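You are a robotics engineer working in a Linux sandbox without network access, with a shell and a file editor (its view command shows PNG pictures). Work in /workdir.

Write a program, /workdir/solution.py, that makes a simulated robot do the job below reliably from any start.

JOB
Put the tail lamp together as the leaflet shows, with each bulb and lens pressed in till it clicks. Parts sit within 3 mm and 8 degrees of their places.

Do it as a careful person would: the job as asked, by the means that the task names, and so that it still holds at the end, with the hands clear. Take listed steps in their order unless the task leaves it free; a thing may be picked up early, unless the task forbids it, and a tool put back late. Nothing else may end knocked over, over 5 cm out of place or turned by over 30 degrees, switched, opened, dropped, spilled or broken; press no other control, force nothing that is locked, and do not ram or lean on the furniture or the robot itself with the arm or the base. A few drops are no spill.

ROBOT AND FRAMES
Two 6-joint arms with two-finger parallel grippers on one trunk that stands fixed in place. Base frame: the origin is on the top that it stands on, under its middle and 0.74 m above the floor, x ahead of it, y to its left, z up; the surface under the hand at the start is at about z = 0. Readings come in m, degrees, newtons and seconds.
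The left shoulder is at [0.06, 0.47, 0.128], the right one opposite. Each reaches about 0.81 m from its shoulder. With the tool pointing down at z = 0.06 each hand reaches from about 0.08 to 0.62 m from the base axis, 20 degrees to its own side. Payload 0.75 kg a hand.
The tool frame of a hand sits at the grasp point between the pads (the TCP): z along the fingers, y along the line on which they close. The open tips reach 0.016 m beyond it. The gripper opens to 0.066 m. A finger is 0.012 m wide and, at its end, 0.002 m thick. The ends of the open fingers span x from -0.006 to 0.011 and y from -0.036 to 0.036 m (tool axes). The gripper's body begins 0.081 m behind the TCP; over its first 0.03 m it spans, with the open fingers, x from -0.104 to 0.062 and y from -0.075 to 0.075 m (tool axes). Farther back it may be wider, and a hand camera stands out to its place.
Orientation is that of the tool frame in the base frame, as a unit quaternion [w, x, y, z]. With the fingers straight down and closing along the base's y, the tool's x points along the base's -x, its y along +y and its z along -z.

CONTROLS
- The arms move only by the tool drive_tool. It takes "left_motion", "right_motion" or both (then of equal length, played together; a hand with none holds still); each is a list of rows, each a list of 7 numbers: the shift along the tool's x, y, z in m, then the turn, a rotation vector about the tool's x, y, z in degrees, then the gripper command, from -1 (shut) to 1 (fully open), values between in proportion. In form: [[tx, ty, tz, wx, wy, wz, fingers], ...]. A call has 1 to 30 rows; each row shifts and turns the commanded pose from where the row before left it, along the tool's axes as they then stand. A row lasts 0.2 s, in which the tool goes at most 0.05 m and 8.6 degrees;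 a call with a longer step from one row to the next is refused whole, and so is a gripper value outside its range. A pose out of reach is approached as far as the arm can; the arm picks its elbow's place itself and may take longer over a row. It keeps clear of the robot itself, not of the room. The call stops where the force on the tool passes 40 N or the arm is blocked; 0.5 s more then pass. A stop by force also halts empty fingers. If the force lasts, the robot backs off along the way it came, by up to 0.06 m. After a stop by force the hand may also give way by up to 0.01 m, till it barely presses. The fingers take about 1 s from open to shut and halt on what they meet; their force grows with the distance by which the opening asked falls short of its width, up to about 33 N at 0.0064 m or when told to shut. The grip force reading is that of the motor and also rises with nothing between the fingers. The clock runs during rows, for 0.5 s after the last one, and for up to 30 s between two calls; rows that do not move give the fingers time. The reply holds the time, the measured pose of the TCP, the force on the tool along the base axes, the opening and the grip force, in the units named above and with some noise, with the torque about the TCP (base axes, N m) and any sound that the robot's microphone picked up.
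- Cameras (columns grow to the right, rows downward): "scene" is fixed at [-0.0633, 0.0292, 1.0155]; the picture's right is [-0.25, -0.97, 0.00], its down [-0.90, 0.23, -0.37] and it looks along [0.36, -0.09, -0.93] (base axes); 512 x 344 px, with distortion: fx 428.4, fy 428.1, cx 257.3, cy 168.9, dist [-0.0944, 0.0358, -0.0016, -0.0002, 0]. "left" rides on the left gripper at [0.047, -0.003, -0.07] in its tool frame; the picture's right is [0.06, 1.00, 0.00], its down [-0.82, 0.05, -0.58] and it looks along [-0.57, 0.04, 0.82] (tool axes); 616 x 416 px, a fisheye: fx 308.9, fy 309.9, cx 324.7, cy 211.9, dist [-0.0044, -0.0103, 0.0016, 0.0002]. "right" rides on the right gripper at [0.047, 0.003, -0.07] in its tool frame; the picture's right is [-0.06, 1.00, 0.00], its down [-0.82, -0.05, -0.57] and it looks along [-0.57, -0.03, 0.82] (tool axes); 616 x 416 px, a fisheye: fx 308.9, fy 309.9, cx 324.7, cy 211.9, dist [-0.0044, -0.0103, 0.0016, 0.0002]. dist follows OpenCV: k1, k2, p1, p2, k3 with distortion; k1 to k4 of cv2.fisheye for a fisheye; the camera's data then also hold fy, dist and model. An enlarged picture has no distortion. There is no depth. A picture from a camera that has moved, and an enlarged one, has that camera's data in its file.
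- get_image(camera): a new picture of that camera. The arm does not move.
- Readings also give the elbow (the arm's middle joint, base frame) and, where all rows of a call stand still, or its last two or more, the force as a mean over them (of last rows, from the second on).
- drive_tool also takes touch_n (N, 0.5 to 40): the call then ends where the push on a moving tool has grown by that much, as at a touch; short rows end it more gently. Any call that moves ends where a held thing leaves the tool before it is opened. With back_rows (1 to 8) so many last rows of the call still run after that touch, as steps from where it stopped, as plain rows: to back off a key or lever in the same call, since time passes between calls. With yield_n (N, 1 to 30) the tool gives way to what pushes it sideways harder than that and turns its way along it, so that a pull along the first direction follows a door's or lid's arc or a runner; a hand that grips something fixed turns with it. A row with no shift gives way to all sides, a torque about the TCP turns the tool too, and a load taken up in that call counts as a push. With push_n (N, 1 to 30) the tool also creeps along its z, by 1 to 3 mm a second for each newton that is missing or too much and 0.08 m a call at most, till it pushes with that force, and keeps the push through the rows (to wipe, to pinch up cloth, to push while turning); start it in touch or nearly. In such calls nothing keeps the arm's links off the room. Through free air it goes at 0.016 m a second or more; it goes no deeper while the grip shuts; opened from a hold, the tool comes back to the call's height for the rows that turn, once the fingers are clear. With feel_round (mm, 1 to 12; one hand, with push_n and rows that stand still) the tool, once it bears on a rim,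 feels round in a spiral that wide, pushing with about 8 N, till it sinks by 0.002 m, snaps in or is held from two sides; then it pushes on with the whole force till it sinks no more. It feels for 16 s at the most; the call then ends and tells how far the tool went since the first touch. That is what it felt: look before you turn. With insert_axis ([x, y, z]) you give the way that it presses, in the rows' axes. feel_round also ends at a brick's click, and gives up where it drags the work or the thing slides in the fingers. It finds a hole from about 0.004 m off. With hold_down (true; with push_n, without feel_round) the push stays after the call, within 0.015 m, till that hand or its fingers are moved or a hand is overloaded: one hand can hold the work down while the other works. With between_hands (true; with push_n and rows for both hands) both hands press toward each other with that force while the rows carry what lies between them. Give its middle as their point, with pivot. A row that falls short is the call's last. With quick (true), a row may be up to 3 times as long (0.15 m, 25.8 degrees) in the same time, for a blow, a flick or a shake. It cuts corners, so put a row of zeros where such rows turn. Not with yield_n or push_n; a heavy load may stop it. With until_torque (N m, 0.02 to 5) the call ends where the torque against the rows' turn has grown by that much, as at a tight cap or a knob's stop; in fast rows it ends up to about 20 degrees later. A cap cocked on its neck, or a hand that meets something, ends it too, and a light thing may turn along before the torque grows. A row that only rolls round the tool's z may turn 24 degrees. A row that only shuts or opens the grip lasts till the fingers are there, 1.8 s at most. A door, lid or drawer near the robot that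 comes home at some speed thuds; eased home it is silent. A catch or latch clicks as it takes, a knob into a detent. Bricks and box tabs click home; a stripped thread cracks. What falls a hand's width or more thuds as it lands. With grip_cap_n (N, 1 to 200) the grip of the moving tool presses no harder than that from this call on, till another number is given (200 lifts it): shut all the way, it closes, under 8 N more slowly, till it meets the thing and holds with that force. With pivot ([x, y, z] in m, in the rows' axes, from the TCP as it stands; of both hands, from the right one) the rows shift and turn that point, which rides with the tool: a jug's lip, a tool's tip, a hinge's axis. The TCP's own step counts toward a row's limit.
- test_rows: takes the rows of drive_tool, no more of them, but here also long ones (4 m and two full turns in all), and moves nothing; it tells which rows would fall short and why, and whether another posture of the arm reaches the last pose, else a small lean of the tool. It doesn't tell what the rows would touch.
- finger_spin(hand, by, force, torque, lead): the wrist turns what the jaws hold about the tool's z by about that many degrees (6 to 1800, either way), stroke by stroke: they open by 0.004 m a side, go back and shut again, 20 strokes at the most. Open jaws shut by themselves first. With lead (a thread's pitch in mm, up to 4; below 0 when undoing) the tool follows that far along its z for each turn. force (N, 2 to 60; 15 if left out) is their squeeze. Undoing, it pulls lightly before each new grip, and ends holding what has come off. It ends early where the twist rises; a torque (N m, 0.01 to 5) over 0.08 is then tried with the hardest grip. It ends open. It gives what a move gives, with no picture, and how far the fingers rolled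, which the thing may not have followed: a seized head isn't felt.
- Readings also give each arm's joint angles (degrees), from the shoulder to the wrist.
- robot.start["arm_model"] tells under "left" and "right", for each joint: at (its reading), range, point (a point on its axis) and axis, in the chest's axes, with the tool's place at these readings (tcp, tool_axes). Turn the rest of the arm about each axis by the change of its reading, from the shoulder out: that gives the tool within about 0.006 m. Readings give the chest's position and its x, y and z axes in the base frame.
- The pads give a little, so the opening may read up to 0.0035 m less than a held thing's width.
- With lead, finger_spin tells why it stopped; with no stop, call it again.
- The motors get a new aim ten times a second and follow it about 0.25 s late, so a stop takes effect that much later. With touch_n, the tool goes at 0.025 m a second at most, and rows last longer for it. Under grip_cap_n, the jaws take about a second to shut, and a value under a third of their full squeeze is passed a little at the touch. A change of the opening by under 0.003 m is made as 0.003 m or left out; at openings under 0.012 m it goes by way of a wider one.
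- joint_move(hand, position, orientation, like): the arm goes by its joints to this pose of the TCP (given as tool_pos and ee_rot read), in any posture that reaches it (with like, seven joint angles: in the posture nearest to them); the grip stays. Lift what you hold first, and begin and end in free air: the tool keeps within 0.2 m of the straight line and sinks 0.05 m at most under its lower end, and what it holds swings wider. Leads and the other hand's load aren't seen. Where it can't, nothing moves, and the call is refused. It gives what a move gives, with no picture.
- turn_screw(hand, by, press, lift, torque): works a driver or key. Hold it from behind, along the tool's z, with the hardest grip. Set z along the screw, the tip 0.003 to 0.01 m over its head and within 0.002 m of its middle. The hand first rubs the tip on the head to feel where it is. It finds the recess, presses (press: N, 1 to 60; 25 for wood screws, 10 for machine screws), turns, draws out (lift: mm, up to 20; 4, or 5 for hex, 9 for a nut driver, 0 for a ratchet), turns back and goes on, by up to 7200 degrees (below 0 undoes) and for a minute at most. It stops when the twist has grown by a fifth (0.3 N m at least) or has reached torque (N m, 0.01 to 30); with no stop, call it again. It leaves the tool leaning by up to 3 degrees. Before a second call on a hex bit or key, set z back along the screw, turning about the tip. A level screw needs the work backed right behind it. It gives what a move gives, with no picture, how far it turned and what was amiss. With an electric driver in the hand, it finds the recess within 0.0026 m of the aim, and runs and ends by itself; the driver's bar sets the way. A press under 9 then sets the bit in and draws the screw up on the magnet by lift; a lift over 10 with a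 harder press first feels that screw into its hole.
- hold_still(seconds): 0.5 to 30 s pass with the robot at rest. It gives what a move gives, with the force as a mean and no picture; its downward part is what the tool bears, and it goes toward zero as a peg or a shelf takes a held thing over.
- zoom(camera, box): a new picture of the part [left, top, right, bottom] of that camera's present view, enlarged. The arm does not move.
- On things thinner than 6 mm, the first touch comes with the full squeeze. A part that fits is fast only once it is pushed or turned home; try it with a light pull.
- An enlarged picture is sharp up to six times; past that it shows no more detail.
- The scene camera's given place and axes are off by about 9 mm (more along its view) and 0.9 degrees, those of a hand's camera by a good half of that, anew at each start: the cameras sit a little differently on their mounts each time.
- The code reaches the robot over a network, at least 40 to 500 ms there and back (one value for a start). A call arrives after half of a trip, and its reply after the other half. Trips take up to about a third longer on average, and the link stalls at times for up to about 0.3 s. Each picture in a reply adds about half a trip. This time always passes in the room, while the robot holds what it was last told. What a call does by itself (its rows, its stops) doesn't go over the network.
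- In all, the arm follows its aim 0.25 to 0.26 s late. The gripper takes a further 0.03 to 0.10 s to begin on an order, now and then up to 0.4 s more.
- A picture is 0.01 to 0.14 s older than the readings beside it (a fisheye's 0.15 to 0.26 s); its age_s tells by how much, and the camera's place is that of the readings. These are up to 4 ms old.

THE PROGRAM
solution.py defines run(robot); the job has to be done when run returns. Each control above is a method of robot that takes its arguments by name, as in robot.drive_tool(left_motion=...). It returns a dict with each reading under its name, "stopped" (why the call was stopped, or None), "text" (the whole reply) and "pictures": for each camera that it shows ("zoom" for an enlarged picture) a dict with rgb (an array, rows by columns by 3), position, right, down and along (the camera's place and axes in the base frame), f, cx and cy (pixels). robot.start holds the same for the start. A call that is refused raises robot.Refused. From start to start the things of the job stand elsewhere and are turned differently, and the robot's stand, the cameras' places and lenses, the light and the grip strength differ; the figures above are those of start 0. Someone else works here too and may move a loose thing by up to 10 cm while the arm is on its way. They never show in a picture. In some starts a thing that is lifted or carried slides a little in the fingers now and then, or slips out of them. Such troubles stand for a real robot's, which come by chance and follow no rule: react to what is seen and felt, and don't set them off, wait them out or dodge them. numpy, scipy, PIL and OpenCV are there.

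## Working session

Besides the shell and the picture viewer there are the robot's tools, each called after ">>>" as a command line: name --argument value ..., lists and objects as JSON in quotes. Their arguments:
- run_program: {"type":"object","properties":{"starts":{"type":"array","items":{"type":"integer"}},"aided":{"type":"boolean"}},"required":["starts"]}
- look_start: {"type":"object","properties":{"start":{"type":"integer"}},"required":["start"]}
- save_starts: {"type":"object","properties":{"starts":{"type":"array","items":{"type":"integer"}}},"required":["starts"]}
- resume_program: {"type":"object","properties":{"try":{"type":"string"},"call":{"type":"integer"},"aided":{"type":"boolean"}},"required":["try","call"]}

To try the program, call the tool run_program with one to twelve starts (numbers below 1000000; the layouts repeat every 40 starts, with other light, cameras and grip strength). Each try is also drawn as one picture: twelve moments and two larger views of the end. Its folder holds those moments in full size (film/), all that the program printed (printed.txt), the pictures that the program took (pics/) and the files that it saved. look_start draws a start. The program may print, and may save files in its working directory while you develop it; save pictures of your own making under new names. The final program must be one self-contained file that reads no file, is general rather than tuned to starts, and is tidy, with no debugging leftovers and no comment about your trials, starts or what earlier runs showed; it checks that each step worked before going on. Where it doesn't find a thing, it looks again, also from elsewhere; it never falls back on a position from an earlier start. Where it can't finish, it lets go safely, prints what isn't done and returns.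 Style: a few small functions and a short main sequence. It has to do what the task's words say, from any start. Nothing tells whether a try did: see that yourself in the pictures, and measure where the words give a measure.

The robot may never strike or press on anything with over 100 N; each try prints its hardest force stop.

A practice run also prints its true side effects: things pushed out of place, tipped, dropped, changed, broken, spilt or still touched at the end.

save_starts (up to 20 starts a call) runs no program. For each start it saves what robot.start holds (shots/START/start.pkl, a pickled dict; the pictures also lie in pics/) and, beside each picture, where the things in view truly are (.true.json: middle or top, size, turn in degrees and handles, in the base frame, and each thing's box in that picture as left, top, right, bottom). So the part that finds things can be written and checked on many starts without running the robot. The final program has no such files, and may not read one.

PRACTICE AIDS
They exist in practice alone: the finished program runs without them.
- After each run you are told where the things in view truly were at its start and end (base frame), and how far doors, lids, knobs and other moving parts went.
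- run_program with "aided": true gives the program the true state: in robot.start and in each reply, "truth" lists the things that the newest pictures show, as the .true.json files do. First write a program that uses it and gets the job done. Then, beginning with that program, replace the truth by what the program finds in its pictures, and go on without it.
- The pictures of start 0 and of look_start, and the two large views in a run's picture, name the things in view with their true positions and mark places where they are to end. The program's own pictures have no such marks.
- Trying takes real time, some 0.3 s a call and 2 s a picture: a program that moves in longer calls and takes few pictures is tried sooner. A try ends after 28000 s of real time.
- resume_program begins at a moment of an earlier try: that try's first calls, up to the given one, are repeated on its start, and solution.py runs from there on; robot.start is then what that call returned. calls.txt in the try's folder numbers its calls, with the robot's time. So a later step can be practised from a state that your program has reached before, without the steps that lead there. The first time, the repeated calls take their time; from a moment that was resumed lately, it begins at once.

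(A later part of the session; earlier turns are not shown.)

```bash
cd /workdir && ls && wc -l src/* && cat build.sh && cat ed.py && cat src/a_geom.py src/b_vision.py
```

```text
a.txt
b.txt
ba.py
build.sh
cal2.pkl
dev.py
devlib.py
ed.py
exp.py
exp2.py
exp3.py
exp4.py
exp_land.py
exp_reach.py
fix.pkl
hmodel.py
land.pkl
layouts.py
lg.sh
lw.sh
mlib.py
moves.pkl
old
parts.pkl
pics
replay.py
runs
sheet.py
shots
sm.py
solution.py
src
start0
t10.py
t11.py
t12.py
t13.py
t14.py
t15.py
t16.py
t17.py
t18.py
t19.py
t20.py
t21.py
t22.py
t23.py
t24.py
t25.py
t26.py
t27.py
t28.py
t29.py
t30.py
t31.py
t32.py
t33.py
t34.py
t35.py
t36.py
t37.py
t38.py
t39.py
t40.py
t41.py
t42.py
t43.py
t44.py
t45.py
t46.py
t47.py
t48.py
t49.py
t50.py
t51.py
t52.py
t53.py
t54.py
t55.py
t56.py
t57.py
t58.py
t59.py
t60.py
t8.py
t9.py
tr.pkl
v
vis.py
   73 src/a_geom.py
  242 src/b_vision.py
  109 src/c_shapes.py
  166 src/d_arm.py
  128 src/e_bench.py
  233 src/f_find.py
  133 src/g_plan.py
  266 src/h_work.py
   42 src/z_log.py
 1392 total
cd /workdir; cat src/[a-y]_*.py src/z_log.py $1 > solution.py; python3 -c "import ast;ast.parse(open('solution.py').read())"; python3 -m pyflakes solution.py 2>/dev/null | head
def sub(p,old,new,cnt=1):
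    p='/workdir/src/'+[f for f in __import__('os').listdir('/workdir/src') if f.startswith(p)][0] if len(p)==1 else p
    s=open(p).read(); assert old in s,(p,old); open(p,'w').write(s.replace(old,new,cnt))
def between(p,a,b,new):
    p='/workdir/src/'+[f for f in __import__('os').listdir('/workdir/src') if f.startswith(p)][0] if len(p)==1 else p
    s=open(p).read(); i=s.index(a); j=s.index(b,i) if b else len(s); open(p,'w').write(s[:i]+new+s[j:])
"""Puts the tail lamp together: reflector, stop bulb, amber bulbs, stop lens, indicator lenses.

Lengths are in mm, angles in degrees, and poses are 4 x 4 matrices in the base frame.
"""
from collections import namedtuple
from contextlib import suppress
from functools import cache
from itertools import product

import cv2
import numpy as np
from numpy.lib.stride_tricks import sliding_window_view
from numpy.linalg import inv, norm
from scipy.ndimage import gaussian_filter1d
from scipy.optimize import least_squares
from scipy.spatial import ConvexHull
from scipy.spatial.transform import Rotation


# ---------------------------------------------------------------- geometry

def frame(rot=np.eye(3), pos=(0, 0, 0)):
    pose = np.eye(4)
    pose[:3, :3], pose[:3, 3] = rot, pos
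    return pose


def shift(x=0, y=0, z=0):
    pose = np.zeros((*np.broadcast(x, y, z).shape, 4, 4)) + np.eye(4)
    pose[..., 0, 3], pose[..., 1, 3], pose[..., 2, 3] = x, y, z
    return pose


def turn(axis, angle):
    i, j = {'x': (1, 2), 'y': (2, 0), 'z': (0, 1)}[axis]
    pose = np.zeros((*np.shape(angle), 4, 4)) + np.eye(4)
    pose[..., i, i] = pose[..., j, j] = np.cos(np.radians(angle))
    pose[..., j, i] = np.sin(np.radians(angle))
    pose[..., i, j] = -pose[..., j, i]
    return pose


def twist(v):
    """The pose given by a shift and a rotation vector."""
    return frame(Rotation.from_rotvec(v[3:], degrees=True).as_matrix(), v[:3])


def untwist(pose):
    return np.r_[pose[:3, 3], Rotation.from_matrix(pose[:3, :3]).as_rotvec(degrees=True)]


def apply(pose, points):
    return np.asarray(points) @ pose[:3, :3].T + pose[:3, 3]


def grid(x, y, z):
    """The points with these coordinates; two of them are ranges."""
    return np.stack(np.meshgrid(x, y, z, indexing='ij'), -1).squeeze()


def unit(v):
    return v / (norm(v, axis=-1, keepdims=True) + 1e-12)


def heading(v):
    return np.degrees(np.arctan2(v[1], v[0]))


def angle(a, b):
    return np.degrees(np.arccos(np.clip(unit(np.array(a)) @ unit(np.array(b)), -1, 1)))


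DOWN = turn('y', 180)


# ---------------------------------------------------------------- matching shapes to pictures

# Brightness and warmth (red less blue) of the materials that always look the same.
LOOKS = {'table': (0, 0), 'wood': (0, 1), 'wall': (-1, -0.2), 'floor': (0.5, 0), 'finger': (-2, 0), 'paper': (2, 0),
         'amber': (0, 3), 'red': (0, 3), 'glass': (1, -0.3)}


import os
ENV=lambda k,d:eval(os.environ.get(k,repr(d)))
TRUST=ENV('TRUST',60)
class Shape:
    """A union of convex solids, each given as a material and its corners, with points along their edges.

    Solids whose material is 'hollow' are cut out of the others instead, from the outside in.
    """

    def __init__(self, solids, spacing=3):
        self.materials = np.array([material for material, _ in solids])
        self.corners = np.vstack([corners for _, corners in solids]).astype(float)
        self.planes, ends, shares, first = [], [], [], 0
        for _, corners in solids:
            hull = ConvexHull(corners)
            self.planes.append(np.unique(hull.equations.round(5), axis=0))
            for face, side in np.argwhere(hull.neighbors > np.arange(hull.nsimplex)[:, None]):
                if hull.equations[face, :3] @ hull.equations[hull.neighbors[face, side], :3] < 0.999:
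                    a, b = np.delete(hull.simplices[face], side) + first
                    count = max(1, round(norm(self.corners[a] - self.corners[b]) / spacing))
                    ends += [(a, b)] * count
                    shares += list((np.arange(count) + 0.5) / count)
            first += len(corners)
        self.ends, self.shares = np.array(ends), np.array(shares)[:, None]
        start, end = self.corners[self.ends.T]
        self.points, self.tangents = start + (end - start) * self.shares, unit(end - start)
        self.middle = (self.corners.min(0) + self.corners.max(0)) / 2
        self.radius = norm(self.corners - self.middle, axis=1).max()

    def distance(self, points):
        """About how far each point is from the shape, whose hollows count as open at the top."""
        solid, hollow = np.inf, -np.inf
        for planes, material in zip(self.planes, self.materials):
            gaps = planes[:, :3] @ points.T + planes[:, 3:]
            if material == 'hollow':
                hollow = np.maximum(hollow, -gaps[planes[:, 2] < 0.99].max(0))
            else:
                solid = np.minimum(solid, gaps.max(0))
        return np.maximum(solid, hollow)


def cast(bodies, eye, rays):
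    """The distance and the material that each ray meets first; bodies are pairs of a shape and a pose."""
    depth, material = np.full(len(rays), np.inf), np.full(len(rays), 'table', 'U12')
    for shape, pose in bodies:
        origin, local = apply(inv(pose), eye), (rays @ pose[:3, :3]).T
        spans = []
        for planes, name in zip(shape.planes, shape.materials):
            slope = planes[:, :3] @ local + 1e-12
            reach = -(planes @ np.r_[origin, 1])[:, None] / slope
            spans.append((np.where(slope < 0, reach, -np.inf).max(0), np.where(slope < 0, np.inf, reach).min(0), name))
        hollows = [span for span in spans if span[2] == 'hollow']
        for near, far, name in spans[:len(spans) - len(hollows)]:
            wall = near
            for enter, leave, _ in hollows:
                wall = np.where((enter < wall) & (wall < leave), leave, wall)
            hit = (wall < far) & (far > 0) & (wall < depth)
            depth[hit], material[hit] = wall[hit], np.where(wall > near, 'hollow', name)[hit]
    return depth, material


def given_pose(picture):
    u, _, vt = np.linalg.svd(np.array([picture['right'], picture['down'], picture['along']]).T)
    return frame(u @ vt, np.array(picture['position']) * 1000)


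class View:
    """A picture, the pose of its camera, and the bodies of the arms as they stood."""

    def __init__(self, picture, pose, arms=()):
        self.pose, self.arms, self.rgb = pose, arms, np.asarray(picture['rgb'], np.float32)
        self.focal = np.array([picture['f'], picture.get('fy', picture['f'])])
        self.centre = np.array([picture['cx'], picture['cy']]) - 0.5
        self.fisheye, self.dist = picture.get('model') == 'fisheye', picture.get('dist', np.zeros(5))
        self.size = np.array(self.rgb.shape[1::-1])

    @property
    def eye(self):
        return self.pose[:3, 3]

    def project(self, points):
        local = apply(inv(self.pose), points)
        flat, depth = local[..., :2], local[..., 2:]
        if self.fisheye:
            angle = np.arctan2(norm(flat, axis=-1, keepdims=True), depth)
            flat = unit(flat) * angle * np.polyval([*self.dist[::-1], 1], angle ** 2)
        else:
            k1, k2, p1, p2, k3 = self.dist
            flat = flat / np.maximum(depth, 0.01)
            square = np.minimum((flat ** 2).sum(-1, keepdims=True), 2)
            flat = flat * (np.polyval([k3, k2, k1, 1], square) + 2 * flat @ [[p2], [p1]]) + square * [p2, p1]
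        return flat * self.focal + self.centre

    def shows(self, points):
        pixels = self.project(points)
        return ((pixels > 3) & (pixels < self.size - 4)).all(-1) & (unit(points - self.eye) @ self.pose[:3, 2] > 0.5)

    def scale(self, point):
        """Pixels to the mm at a point, or at each of several."""
        return norm(self.project(point + self.pose[:3, 0]) - self.project(point), axis=-1)

    def tones(self, pixels, blur):
        """Brightness, warmth and a level to measure contrast by, at these pixels."""
        rgb = cv2.GaussianBlur(128 * (self.rgb / 128) ** 1.5, (0, 0), blur)
        rgb = cv2.remap(rgb, pixels.astype(np.float32), None, cv2.INTER_CUBIC, borderMode=cv2.BORDER_REPLICATE)
        grey = rgb.mean(-1)
        return np.stack([grey, 2 * (rgb[..., 0] - rgb[..., 2])], -1), grey + 25


def outline(view, shape, pose, others=()):
    """The edge points that show between two materials: indices, sideways directions and the change of look."""
    points = apply(pose, shape.points)
    index = np.flatnonzero(view.shows(points))
    sight = points[index] - view.eye
    depth = norm(sight, axis=1)
    side = unit(np.cross(sight, shape.tangents[index] @ pose[:3, :3].T))
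    (near_a, a), (near_b, b) = (cast([(shape, pose), *others], view.eye, unit(sight + side * s)) for s in (0.1, -0.1))
    keep = (a != b) & (np.minimum(near_a, near_b) > depth - 1.5)
    look_a, look_b = (np.array([LOOKS.get(m, (np.nan, np.nan)) for m in names[keep]]).reshape(-1, 2) for names in (a, b))
    return index[keep], side[keep], np.nan_to_num(unit(look_a - look_b))


def shares(normals, sizes=1):
    """Weights that add up to 1 and make the edges of each direction count alike."""
    normals = unit(normals) * np.sqrt(sizes)
    return (normals @ inv(normals.T @ normals + np.eye(2)) * normals).sum(1) / 2


Match = namedtuple('Match', 'index pixels normal offset weight size')
Fit = namedtuple('Fit', 'pose quality')


def match(view, shape, pose, others, reach):
    """The three strongest edges of the picture within reach of each outline point.

    Normals are scaled to give mm, and size is how much of the outline's length in the picture a point stands for.
    """
    index, side, change = outline(view, shape, pose, [*view.arms, *others])
    if not len(index):
        return Match(index, side[:, :2], side[:, :2], side, side, side[:, :1])
    points = apply(pose, shape.points[index])
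    pixels = view.project(points)
    tangent = view.project(points + shape.tangents[index] @ pose[:3, :3].T * 0.1) - pixels
    size, normal = norm(tangent, axis=1, keepdims=True), unit(tangent)[:, ::-1] * (1, -1)
    scale = np.average(view.scale(points), weights=size[:, 0])
    normal *= np.sign(((view.project(points + side) - pixels) * normal).sum(1))[:, None]
    step = max(2, reach * scale) / 12
    steps, blur = np.arange(-14, 15) * step, max(0.7, 1.5 * step)
    tones, level = view.tones(pixels[:, None] + normal[:, None] * steps[:, None], blur)
    slope = np.gradient(tones, steps, axis=1) / level.mean(1)[:, None, None] * np.hypot(blur, 1) * 2.5
    edge = np.where(change.any(1)[:, None], (slope * change[:, None]).sum(2), norm(slope, axis=2))
    before, here, after = edge[:, :-2], edge[:, 1:-1], edge[:, 2:]
    peaks = np.where((here >= before) & (here > after) & (here > 0.03), here, 0)
    offset = steps[1:-1] + step * np.clip(0.5 * (before - after) / np.minimum(before - 2 * here + after, -1e-9), -1, 1)
    best = np.arange(len(index))[:, None], np.argsort(-peaks)[:, :3]
    return Match(index, pixels, normal / scale, offset[best] / scale, np.minimum(peaks[best] / 0.15, 1), size / size.mean())


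def fit(views, shape, pose, slack, others=(), reaches=(4, 2.5, 1.5, 0.7), axes=None, play=0.7):
    """Moves a shape till its outline lies on the pictures' edges; quality is the share of the outline that does.

    Slack is how far it may be expected to shift along and turn about the given axes, and play how far the other
    cameras may be off against the first. At each reach, the best of many nearby trials is kept.
    """
    axes = shift(*apply(pose, shape.middle)) if axes is None else axes

    def poses(v):
        moved = axes @ twist(v[:6] * slack) @ inv(axes) @ pose
        return [moved] + [shift(*view.pose[:3, :2] @ off * play) @ moved for view, off in zip(views[1:], v[6:].reshape(-1, 2))]

    def outline_shift(v):
        return np.concatenate([((view.project(apply(seen, shape.points[m.index])) - m.pixels) * m.normal).sum(1)
                               for view, seen, m in zip(views, poses(v), matches)])

    v, random = np.zeros(4 + 2 * len(views)), np.random.default_rng(0)
    for reach in reaches:
        matches = [match(view, shape, seen, others, reach) for view, seen in zip(views, poses(v))]
        offset, weight = np.vstack([m.offset for m in matches]), np.vstack([m.weight for m in matches])
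        if len(weight) < 12:
            return Fit(pose, 0)
        trust = np.vstack([m.weight * m.size * min(1, TRUST / (1 + len(m.index))) for m in matches]) / (0.4 * reach) ** 2
        share = np.concatenate([shares(m.normal, m.size) for m in matches]) / len(views)
        prior = np.eye(len(v))
        slope = np.array([outline_shift(v + e) for e in prior * 1e-5]) * 1e5
        trials = random.multivariate_normal(0 * v, inv(slope * share @ slope.T / (0.25 * reach) ** 2 + prior), round(10 * reach ** 2))
        trials[0] = 0
        for width in np.array([0.3, 0.25, 0.2, 0.15, 0.15]) * max(reach, 1.5):
            error = (trials @ slope)[..., None] - offset
            pull = trust / (1 + (error / width) ** 2) ** 2
            trials -= np.linalg.solve(slope * pull.sum(2)[:, None] @ slope.T + prior,
                                      ((pull * error).sum(2) @ slope.T + v + trials)[..., None])[..., 0]
        agreement = (weight / (1 + (((trials @ slope)[..., None] - offset) / width) ** 4)).max(2) @ share
        best = np.argmax(agreement - 0.01 * ((v + trials) ** 2).sum(1))
        v = v + trials[best]
    return Fit(poses(v)[0], float(agreement[best]))


def search(view, shape, poses, span, cell):
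    """Slides each of the poses over the table by up to span; gives the best places as Fits, the best first."""
    middle = apply(poses[0], shape.middle)
    inner, outer = round(span / cell), round(2 * shape.radius / cell)
    axis = np.arange(-inner - outer, inner + outer + 1) * cell
    ground = middle + np.stack(np.broadcast_arrays(axis[:, None], axis, 0), -1)
    tones, level = view.tones(view.project(ground), max(0.7, 0.8 * cell * view.scale(middle)))
    free = np.isinf(cast(view.arms, view.eye, unit(ground - view.eye).reshape(-1, 3))[0]).reshape(level.shape)
    shown = cv2.erode(np.float32(free & view.shows(ground)), np.ones((5, 5)))
    slope = np.stack(np.gradient(tones, axis=(0, 1)), -1) * (3 * shown / level)[..., None, None]

    @cache
    def response(angle, *change):
        across, along = (slope @ turn('z', angle)[:2, k].astype('f') for k in (0, 1))
        edge = across @ np.float32(change) if any(change) else norm(across, axis=2)
        return np.clip((edge - 0.7 * norm(along, axis=2)) / 0.25, -0.4, 1)

    def flattened(points):
        return (view.eye + (points - view.eye) * (middle[2] - view.eye[2]) / (points - view.eye)[:, 2:] - middle)[:, :2]

    scores = np.zeros((len(poses), 2 * inner + 1, 2 * inner + 1), 'f')
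    for score, pose in zip(scores, poses):
        index, side, change = outline(view, shape, pose)
        points = apply(pose, shape.points[index])
        spots = flattened(points)
        normal = (flattened(points + shape.tangents[index] @ pose[:3, :3].T) - spots)[:, ::-1] * (1, -1)
        normal *= np.sign(((flattened(points + side) - spots) * normal).sum(1))[:, None]
        picks = np.searchsorted(np.cumsum(shares(normal)), (np.arange(100) + 0.5) / 100)
        for k, count in zip(*np.unique(picks[picks < len(index)], return_counts=True)):
            i, j = np.clip(np.round(spots[k] / cell).astype(int) + outer, 0, 2 * outer)
            window = response(round(heading(normal[k]) / 15) * 15, *change[k].round(1))
            score += window[i:i + len(score), j:j + len(score)] * (count / 100)
    top = 0.99 * scores.max(0) + 0.01 * cv2.GaussianBlur(scores.max(0), (0, 0), 2)
    peaks = np.argwhere((top == cv2.dilate(top, np.ones((int(shape.radius / cell / 2) * 2 + 1,) * 2))) & (top > 0.1))
    found = [Fit(shift(*(p - inner) * cell) @ poses[scores[:, p[0], p[1]].argmax()], top[p[0], p[1]]) for p in peaks]
    return sorted(found, key=lambda f: -f.quality)[:8] or [Fit(poses[0], 0)]
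```

```bash
cd /workdir && cat src/c_shapes.py src/d_arm.py src/e_bench.py
```

```text
# ---------------------------------------------------------------- the things

def ring(half_x, half_y, z, cut=0, x=0, y=0):
    """The corners of a level rectangle, cut off by so much."""
    return [(x + i * a, y + j * b, z) for i in (-1, 1) for j in (-1, 1) for a, b in ((half_x - cut, half_y), (half_x, half_y - cut))]


def block(half_x, half_y, low, high, cut=0, x=0, y=0):
    return ring(half_x, half_y, low, cut, x, y) + ring(half_x, half_y, high, cut, x, y)


def housing_shape():
    solids = [('wood', block(49.9, 140, 0.8, 10)), ('wall', block(32, 119.1, 15.6, 19.3)), ('floor', block(26, 113.1, 19, 20.85))]
    for s in (-1, 1):
        section = (30.9, 19), (30.9, 32.4), (28, 32.4), (26, 26.4), (26, 19)
        solids.append(('wall', [(s * x, y, z) for x, z in section for y in (-118, 118)]))
        for section in (((118, 19), (118, 32.4), (115.1, 32.4), (113.1, 26.4), (113.1, 19)),
                        ((63.05, 19), (63.05, 26.4), (61.05, 32.4), (56.05, 32.4), (54.05, 26.4), (54.05, 19))):
            solids.append(('wall', [(x, s * y, z) for y, z in section for x in (-30, 30)]))
    for half_x, half_y, y in ((5.5, 11, 0), (5.05, 8.5, SIDE_SOCKET), (5.05, 8.5, -SIDE_SOCKET)):
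        solids += [('socket', block(half_x, half_y, 20.85, 31.3, y=y)), ('socket top', block(half_x, half_y, 31.3, 31.4, y=y))]
    return Shape(solids, 4)


def bulb_shape(glass, profile, base, half_thick, half_wide):
    """A bulb that stands on the tip of its wedge; the profile gives the glass's radius by height."""
    around = np.radians(np.arange(0, 360, 20))
    return Shape([(glass, [(r * np.cos(a), r * np.sin(a), z) for z, r in profile for a in around]),
                  (base, ring(half_thick - 0.5, half_wide - 0.7, 0) + block(half_thick, half_wide, 1.6, 12.5))], 1.2)


def lens_shape(colour, half_y, height):
    return Shape([(colour, block(25.7, half_y - 3.3, 0, 8, 4)),
                  (colour, ring(29, half_y, 7, 5.5) + ring(27.7, half_y - 1.3, height - 1.7, 3.4) + ring(26.7, half_y - 2.3, height, 2.9))])


def fingers(gap):
    """Each finger tapers to its tip, and its inner face leans inward."""
    return [('finger', [(x, s * (gap / 2 + y), TIP) for x in (-2.9, 7.1) for y in (0, 1.7)]
             + [(x, s * (gap / 2 + y), -62) for x in (-31.2, 22.3) for y in (8, 37)]) for s in (-1, 1)]


@cache
def hand_shape(gap):
    """The fingers as they are, and the rest of the hand with some room to spare."""
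    body = block(46, 79, -115, -77, x=8), block(39, 30, -139, -84, x=-69), block(22, 24, -115, -80, x=46), block(39, 39, -225, -111)
    return Shape(fingers(gap) + [('arm', corners) for corners in body], 10)


SIDE_SOCKET, TIP, WIDEST = 88.05, 16, 66
HOUSING = housing_shape()
RACK = Shape([('wood', block(27.5, 80, 0, 8))] + [('rack', block(9, half, 8, 21, y=y)) for y, half in ((-50, 11), (0, 14), (50, 11))], 4)
LEAFLET = Shape([('paper', ring(96, 210, 0) + ring(1, 210, 265, x=38))], 10)
REFLECTOR = Shape([('chrome', ring(11, 17, 0) + block(21.6, 48.1, 19.2, 25.9, 5)), ('rim', block(21.6, 48.1, 25.9, 26, 5)),
                   ('hollow', ring(9.5, 15.5, 2) + block(19.5, 46, 21, 26.02, 4)), ('hollow', block(6, 11.8, -0.02, 2.02))], 2.5)
STOP_BULB = bulb_shape('glass', ((12.1, 8.15), (24.1, 13.1), (34, 13), (41, 10.35), (45.8, 3.5)), 'wedge', 2.55, 7.9)
AMBER_BULB = bulb_shape('amber', ((12, 4.75), (19.6, 7.6), (31.1, 7.45), (34.9, 6.05), (37.7, 2.3)), 'amber', 1.35, 4.75)
AMBER_WEDGE = Shape([('face', block(1.35, 4.75, 0, 12)), ('side', block(1.34, 4.76, 0, 12))]
                    + [('wire', block(1.36, 0.25, 0, 12, y=y)) for y in (-2.37, 2.37)])
STOP_LENS, INDICATOR_LENS = lens_shape('red', 57, 45.7), lens_shape('amber', 28, 39)

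FOREARM = Shape([('arm', block(30, 45, -25, 300))], 25)
SHOULDER_TOP = Shape([('arm', block(50, 60, 250, 310, x=30))], 60)
ROOM = Shape([('table', block(900, 900, -200, 0)), ('room', block(900, 200, 0, 900, y=-812)), ('room', block(200, 900, 0, 900, x=900)),
              ('arm', block(30, 30, 0, 900, 17)), ('arm', block(50, 50, 0, 60, 29))]
             + [('arm', corners) for y in (-470, 470) for corners in (block(106, 106, 0, 25, 62, 60, y), block(90, 90, 0, 175, 53, 60, y))], 900)


class Part(namedtuple('Part', 'name shape tint period width grip bites squeeze y hover entry release seat')):
    """A part: its colour, after how many degrees of yaw it looks the same, how it is held, and where it goes.

    It is held across its width at the height grip, with the fingertips one of bites beyond. Its foot clears all in
    the housing at the height hover, enters its place at entry, may be let go at release, and is home at seat.
    """

    @property
    def is_bulb(self):
        return 'bulb' in self.name

    @property
    def is_lens(self):
        return 'lens' in self.name

    def lying(self, tilt):
        """Its pose on the table, tilted so, with its middle over the origin."""
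        pose = tilt @ shift(*-self.shape.middle)
        return shift(z=-apply(pose, self.shape.corners)[:, 2].min()) @ pose

    def resting(self, roll=0):
        return self.lying(turn('x', 90 * self.is_bulb) @ turn('z', roll))

    def tumbles(self):
        """The other poses in which a fall may leave it: on any side, on the table or the housing, or aslant over an edge."""
        sides = [] if self.is_bulb else [turn('y', 61)] if self.shape is REFLECTOR else [turn('y', 90), turn('x', 90)]
        flat = [self.lying(side) for side in sides + [DOWN] * bool(sides)]
        aslant = [self.lying(turn(axis, 25) @ self.resting()) for axis in 'xy'[:2 - self.is_bulb]]
        return flat + [shift(z=self.seat)] + [shift(z=26) @ pose for pose in flat or [self.resting()]] + [shift(z=z) @ pose for pose in aslant for z in (4, 24)]


GREY, AMBER, RED = (0, 0), (0.24, 0.23), (0.48, 0)
PARTS = [Part('reflector', REFLECTOR, GREY, 180, 43, 22, (12, 9, 6, 2), 20, 0, 50, 31.4, 25, 20.85),
         Part('stop bulb', STOP_BULB, GREY, 360, 26, 32, (9, 7, 4), 20, 0, 58, 31.4, 25, 20.2),
         Part('left amber bulb', AMBER_BULB, AMBER, 360, 15, 25.5, (5.5, 4.2, 3), 20, SIDE_SOCKET, 52, 31.4, 23.5, 20.2),
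         Part('right amber bulb', AMBER_BULB, AMBER, 360, 15, 25.5, (5.5, 4.2, 3), 20, -SIDE_SOCKET, 52, 31.4, 23.5, 20.2),
         Part('stop lens', STOP_LENS, RED, 180, 57, 25, (8, 4), 30, 0, 80, 47, 27.3, 26.2),
         Part('left indicator lens', INDICATOR_LENS, AMBER, 90, 57, 22, (8, 4), 30, SIDE_SOCKET, 82, 32.4, 27.3, 26.2),
         Part('right indicator lens', INDICATOR_LENS, AMBER, 90, 57, 22, (8, 4), 30, -SIDE_SOCKET, 82, 32.4, 27.3, 26.2)]


# ---------------------------------------------------------------- the arms

LOW, HIGH = np.array([(-40, -70, 25, -165, 10, -171), (76.2, 67, 165, 165, 122, 171)])    # joint range in use
FRICTION = np.array([0.28, 0.66, 0.45, 0.1, 0.1, 0.28])      # how far a moving joint trails its aim
SAG = np.array([0, 2.36, 1.65, 2.5, 2, 0]) / 1000            # how far a joint hangs, by its lever
GIVE = np.array([1.33, 0.216, 0.252, 5.7, 1.55, 5.7]) / 1000   # how far a joint gives way, by its torque
PARK = np.array([5, -15, 90, 0, 90, 0])


class Trouble(Exception):
    """A step did not go as meant."""


class Link:
    """The robot's controls. Keeps both arms' readings fresh, counts the snaps that are heard, and takes a refusal as Trouble."""

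    def __init__(self, robot):
        self.robot, self.start, self.snaps = robot, robot.start, 0
        self.arms = [Arm(self, 'left'), Arm(self, 'right')]

    def call(self, control, **arguments):
        try:
            reply = getattr(self.robot, control)(**arguments)
        except self.robot.Refused as refusal:
            raise Trouble(refusal) from refusal
        self.snaps += reply['text'].count('snap')
        for arm in self.arms if control != 'zoom' else ():
            arm.note(reply)
        return reply


class Arm:
    """One arm. Its true joint angles q are the read ones plus zero, which may depart from usual_zero in one posture.

    To bring the read angles to goal, the motors are given an aim that makes up for sag, for the drag of friction,
    and for the bias that is left over. Mount is the camera's pose on the tool.
    """

    def __init__(self, link, name):
        self.link, self.name, self.side = link, name, 1 if name == 'left' else -1
        self.zero, self.usual_zero, self.bias = np.zeros((3, 6))
        self.opening, self.load, self.blocked = WIDEST, None, []
        self.note(link.start)
        self.goal, self.aim, self.adrift = self.read, self.read, True
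        self.mount = inv(self.tool) @ given_pose(link.start['pictures'][name])

    @property
    def q(self):
        return self.read + self.zero

    @property
    def tool(self):
        return self.fk(self.q)

    def links(self, q):
        upper = shift(60, 470 * self.side, 128) @ turn('z', -self.side * q[0]) @ turn('y', q[1])
        fore = upper @ shift(60, 0, 300) @ turn('y', q[2])
        wrist = fore @ shift(z=300) @ turn('z', -self.side * q[3]) @ turn('y', q[4])
        return upper, fore, wrist, wrist @ turn('z', -self.side * q[5]) @ shift(z=199.7)

    def fk(self, q):
        return self.links(q)[3]

    def ik(self, tool):
        """The joint angles for a tool pose, or for an array of them."""
        x, y, z = np.moveaxis((tool @ (0, 0, -199.7, 1))[..., :3] - (60, 470 * self.side, 128), -1, 0)
        upper = np.hypot(60, 300)
        bend = np.arccos(np.clip((x * x + y * y + z * z - upper ** 2 - 300 ** 2) / (600 * upper), -1, 1))
        pitch = np.arctan2(np.hypot(x, y), z) - np.arctan2(300 * np.sin(bend), upper + 300 * np.cos(bend))
        swing, pitch, bend, crank = heading((x, y)), np.degrees(pitch), np.degrees(bend), heading((300, 60))
        rest = np.moveaxis(turn('y', -pitch - bend) @ turn('z', -swing) @ tool, (-2, -1), (0, 1))
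        roll, tip, spin = heading(rest[:, 2]), heading((rest[2, 2], np.hypot(*rest[:2, 2]))), heading((-rest[2, 0], rest[2, 1]))
        return np.stack([-self.side * swing, pitch - crank, bend + crank, -self.side * roll, tip, -self.side * spin], -1)

    def reaches(self, q, spare=0):
        return ((LOW + spare < q - self.zero) & (q - self.zero < HIGH - spare)).all()

    def dread(self, q):
        """What it costs that joint angles are near those at which the arm was once stopped."""
        return sum(30 * np.exp(-norm((q - self.zero - stop)[..., :5], axis=-1) / 12) for stop in self.blocked)

    def levers(self, q):
        """Each joint's torque (N mm) for a force of 1 N that the tool exerts downward."""
        upper, fore, wrist, tool = self.links(q)
        axes = [(0, 0, 1), upper[:3, 1], fore[:3, 1], -self.side * fore[:3, 2], wrist[:3, 1], -self.side * tool[:3, 2]]
        return -np.cross(axes, [(tool - link)[:3, 3] for link in (upper, upper, fore, wrist, wrist, wrist)])[:, 2]

    def bodies(self, q, gap=None):
        upper, fore, _, tool = self.links(q)
        return [(hand_shape(round(self.gap if gap is None else gap)), tool), (FOREARM, fore), (SHOULDER_TOP, upper)]

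    def note(self, reply):
        w, *xyz = reply[self.name + '_ee_rot']
        self.read = self.ik(frame(Rotation.from_quat([*xyz, w]).as_matrix(), np.array(reply[self.name + '_tool_pos']) * 1000))
        self.gap, self.reply = reply[self.name + '_finger_gap'] * 1000, reply

    def anchor(self):
        """Commands the present pose outright, so that the aim, from which all rows count, is known."""
        self.goal, self.aim = self.read, self.read - SAG * self.levers(self.read)
        pose = self.fk(self.aim)
        *xyz, w = Rotation.from_matrix(pose[:3, :3]).as_quat().tolist()
        self.link.call('joint_move', hand=self.name, position=(pose[:3, 3] / 1000).tolist(), orientation=[w, *xyz],
                       like=np.insert(self.aim, 2, 0).tolist())
        self.adrift = False

    def steps(self, start, end):
        """The rows, in mm, that turn all joints evenly from start to end."""
        count, pace = 1, 25 if self.load else 45
        while True:
            poses = [self.fk(q) for q in np.linspace(start, end, count + 1)]
            steps = np.array([untwist(inv(a) @ b) for a, b in zip(poses, poses[1:])])
            excess = max(norm(steps[:, :3], axis=1).max() / pace, norm(steps[:, 3:], axis=1).max() / 8.4)
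            if excess <= 1:
                return list(steps)
            count = int(count * excess) + 1

    def send(self, aims, **options):
        """Leads the arm's aim through these read joint angles."""
        steps = [step for pair in zip([self.aim, *aims], aims) for step in self.steps(*pair)]
        rows = [[*(step[:3] / 1000).tolist(), *step[3:].tolist(), 2 * self.opening / WIDEST - 1] for step in steps]
        for first in range(0, len(rows), 30):
            self.link.call('drive_tool', **{self.name + '_motion': rows[first:first + 30]}, **options)
            if self.reply['stopped'] or 'out of reach' in self.reply['text']:
                self.give_up(self.reply['stopped'] or 'a pose was out of reach')
        self.aim = aims[-1]

    def follow(self, path, push=0):
        """Moves through these joint angles and comes to rest, pushing down by so many N; then eases off, lest it creep on."""
        aims, drag = [], 0
        for q in path:
            drag, self.goal = np.clip(drag + (q - self.zero - self.goal) / 0.07, -1, 1), q - self.zero
            aims.append(self.goal + (GIVE * push - SAG) * self.levers(q) + FRICTION * drag + self.bias)
        self.send(list(np.minimum(aims + aims[-1:] * 2 + [aims[-1] - FRICTION * drag], HIGH + (0.2, 2, 2, 2, 2, 2))))
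        log('moved', self.name, push, goal=self.goal, read=self.read, aim=self.aim, drag=drag, bias=self.bias, force=self.reply[self.name + '_force'])

    def glide(self, tool, step=10, push=0):
        """Moves straight to a pose."""
        start = self.fk(self.goal + self.zero)
        way = untwist(inv(start) @ tool)
        count = int(max(norm(way[:3]), 3 * norm(way[3:])) / step) + 1
        self.follow([self.ik(start @ twist(way * k / count)) for k in range(1, count + 1)], push)

    def settle(self, tool, tolerance=0.8, run_up=(0, 0, 8), tries=4):
        """Comes to a pose with a run-up in which every joint moves, and again till the fingertips are within tolerance."""
        goal = self.ik(tool)
        back = self.ik(shift(*run_up) @ tool) - goal
        wiggle = np.copysign(np.maximum(0.5 - abs(back), 0), back)
        for attempt in range(tries):
            self.bias = self.bias + (0.55 * (goal - self.q) if attempt else 0)
            self.follow([goal + back * k + wiggle * k * k for k in (1, 0.6, 0.3, 0.1, 0)])
            miss = ((self.tool - tool) @ (0, 0, TIP, 1))[:3]
            if norm(miss * (1, 1, 0.35)) < tolerance:
                break
            if norm(miss) > 12:
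                self.give_up('something is in the way')

    def give_up(self, why):
        self.goal, self.aim, self.adrift, self.bias = self.read, self.read, True, 0
        self.blocked.append(self.read)
        raise Trouble(why)

    def grip(self, opening, **options):
        self.opening = min(opening, WIDEST)
        self.send([self.aim], **options)


# ---------------------------------------------------------------- the bench: what is where, and ways round it

def clearance(bodies, obstacles, least=30):
    """How near the bodies come to the obstacles, if nearer than least."""
    edges = np.vstack([apply(pose, np.vstack([shape.corners, shape.points])) for shape, pose in bodies])
    corners = np.vstack([apply(pose, shape.corners) for shape, pose in obstacles])
    for points, (shape, pose) in (*product([edges], obstacles), *product([corners], bodies)):
        near = apply(inv(pose), points[norm(points - apply(pose, shape.middle), axis=1) < shape.radius + least])
        if len(near):
            least = shape.distance(near).min(initial=least)
    return least


class Bench:
    def __init__(self, robot):
        self.link = Link(robot)
        self.arms = self.link.arms
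        self.scene = View(robot.start['pictures']['scene'], given_pose(robot.start['pictures']['scene']))
        self.things = {}                                     # name: (shape, pose)
        self.handled, self.fitted = set(), set()             # the names of the parts that were gripped, and that are in
        self.random = np.random.default_rng(0)

    @property
    def housing(self):
        return self.things['housing'][1]

    def pose(self, part):
        return self.bodies_by_name()[part.name][1]

    def middle(self, part):
        return apply(self.pose(part), part.shape.middle)

    def put(self, part, pose):
        self.things[part.name] = part.shape, pose

    def seats(self, part, height):
        """The two poses in which a part fits its place, with its foot at this height."""
        return self.housing @ shift(0, part.y, height) @ turn('z', (0, 180))

    def home(self, part):
        return min(self.seats(part, part.seat), key=lambda seat: norm(seat - self.pose(part)))

    def other(self, arm):
        return self.arms[arm is self.arms[0]]

    def bodies_by_name(self):
        return self.things | {arm.load.part.name: (arm.load.part.shape, arm.tool @ arm.load.pose) for arm in self.arms if arm.load}

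    def bodies(self, *but):
        """All things, held or not, but for those named."""
        return [body for name, body in self.bodies_by_name().items() if name not in but]

    def look(self, arm, point, radius):
        """An enlarged view of what lies within radius of a point, by an arm's camera or, with no arm, the scene's."""
        name = arm.name if arm else 'scene'
        whole = View(self.link.start['pictures'][name], arm.tool @ arm.mount) if arm else self.scene
        half = np.clip(radius * whole.scale(point), 35, whole.size.min() / 2)
        middle = np.clip(whole.project(point), half, whole.size - half)
        box = np.r_[middle - half, middle + half].round().astype(int).tolist()
        return View(self.link.call('zoom', camera=name, box=box)['pictures']['zoom'], whole.pose, self.screens(arm))

    def screens(self, arm):
        """The bodies of the arms that may hide things from an arm's camera, or from the scene's."""
        bodies = [body for other in self.arms if other is not arm for body in other.bodies(other.q)]
        return bodies + ([(Shape(fingers(arm.gap), 99), arm.tool)] if arm else [])

    def obstacles(self, arm):
        other = self.other(arm)
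        return [(ROOM, np.eye(4)), *other.bodies(other.q), *self.bodies(arm.load and arm.load.part.name)]

    def room_for(self, arm, path):
        """The least clearance of an arm and its load along a path; none at all if that is out of reach."""
        if not all(arm.reaches(q) for q in path):
            return -np.inf
        bodies = [body for q in path for body in arm.bodies(q)]
        bodies += [(arm.load.part.shape, arm.fk(q) @ arm.load.pose) for q in path if arm.load]
        return clearance(bodies, self.obstacles(arm))

    def travel(self, arm, goal):
        """Takes the arm through free air to these joint angles, by way of another posture if need be."""
        first, arm.zero, arm.bias = 20 * arm.adrift, arm.usual_zero, 0
        if arm.adrift or arm.tool[2, 3] > 150:
            arm.anchor()

        def room(path):
            poses = [arm.fk(q) for q in path]
            low = min(apply(tool, (0, 0, TIP))[2] for tool in poses) - min(60, arm.tool[2, 3] - 22, arm.fk(goal)[2, 3] - 22)
            return self.room_for(arm, path) if low > 0 else -np.inf

        def leg(start, end):
            return list(np.linspace(start, end, int(abs(end - start)[:5].sum() / 3 + abs(end - start)[5] / 8) + 2)[1:])

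        start = np.clip(arm.q, LOW + arm.zero + 0.1, HIGH + arm.zero - 0.1)
        margin = min(12, max(0, room([goal]) - 2), self.room_for(arm, [start]) - 2)
        for attempt in range(first, 250):
            spread = min(1, attempt / 60) * np.array([25, 20, 25, 30, 30, 80])
            via = start + (goal - start) * self.random.uniform(0, 1, 6) + self.random.normal(0, spread) - spread * [0, 0.4, 0.4, 0, 0, 0]
            stops = [via, via, goal] if attempt else [goal]
            if room(stops[:1]) > margin and room(leg(start, stops[0])) > margin and room(leg(stops[0], goal)) > margin:
                return arm.follow(stops)
        raise Trouble('found no free way')

    def park(self, arm):
        if abs(arm.q - PARK).max() > 5:
            self.travel(arm, PARK)

    def vantage(self, arm, point, distance, cost, spare=45, others=()):
        """Moves the arm's camera to a free view of a point: the one whose line of sight and posture cost least."""
        yaw, lean, side, farther = np.array(list(product(range(0, 360, 15), range(-60, 61, 10), (-20, 0, 20), (1, 1.3, 1.7)))).T
        tools = turn('z', yaw) @ turn('x', side) @ turn('y', lean) @ DOWN
        ways = tools[:, :3, :3] @ unit(apply(arm.mount, (0, -27, 100)) - arm.mount[:3, 3])
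        eyes = point - ways * distance * farther[:, None]
        postures = arm.ik(shift(*(eyes - tools[:, :3, :3] @ arm.mount[:3, 3]).T) @ tools)
        costs = abs(side) / 4 + 40 * farther + abs(postures - arm.q).max(1) / 20
        costs = {n: costs[n] + cost(ways[n], q) for n, q in enumerate(postures) if arm.reaches(q, 1.5) and ways[n, 2] < -0.3}

        def is_free(n):
            q, hidden = postures[n], cast(self.obstacles(arm), eyes[n], ways[n][None])[0] < distance * farther[n] - spare
            return not hidden and arm.fk(q)[2, 3] > 60 and clearance(arm.bodies(q), [*self.obstacles(arm), *others]) > 16

        for _ in range(3):
            with suppress(Trouble, StopIteration):
                best = next(filter(is_free, sorted(costs, key=lambda n: costs[n] + arm.dread(postures[n]))))
                del costs[best]
                return self.travel(arm, postures[best])
        raise Trouble('found no free view')
```

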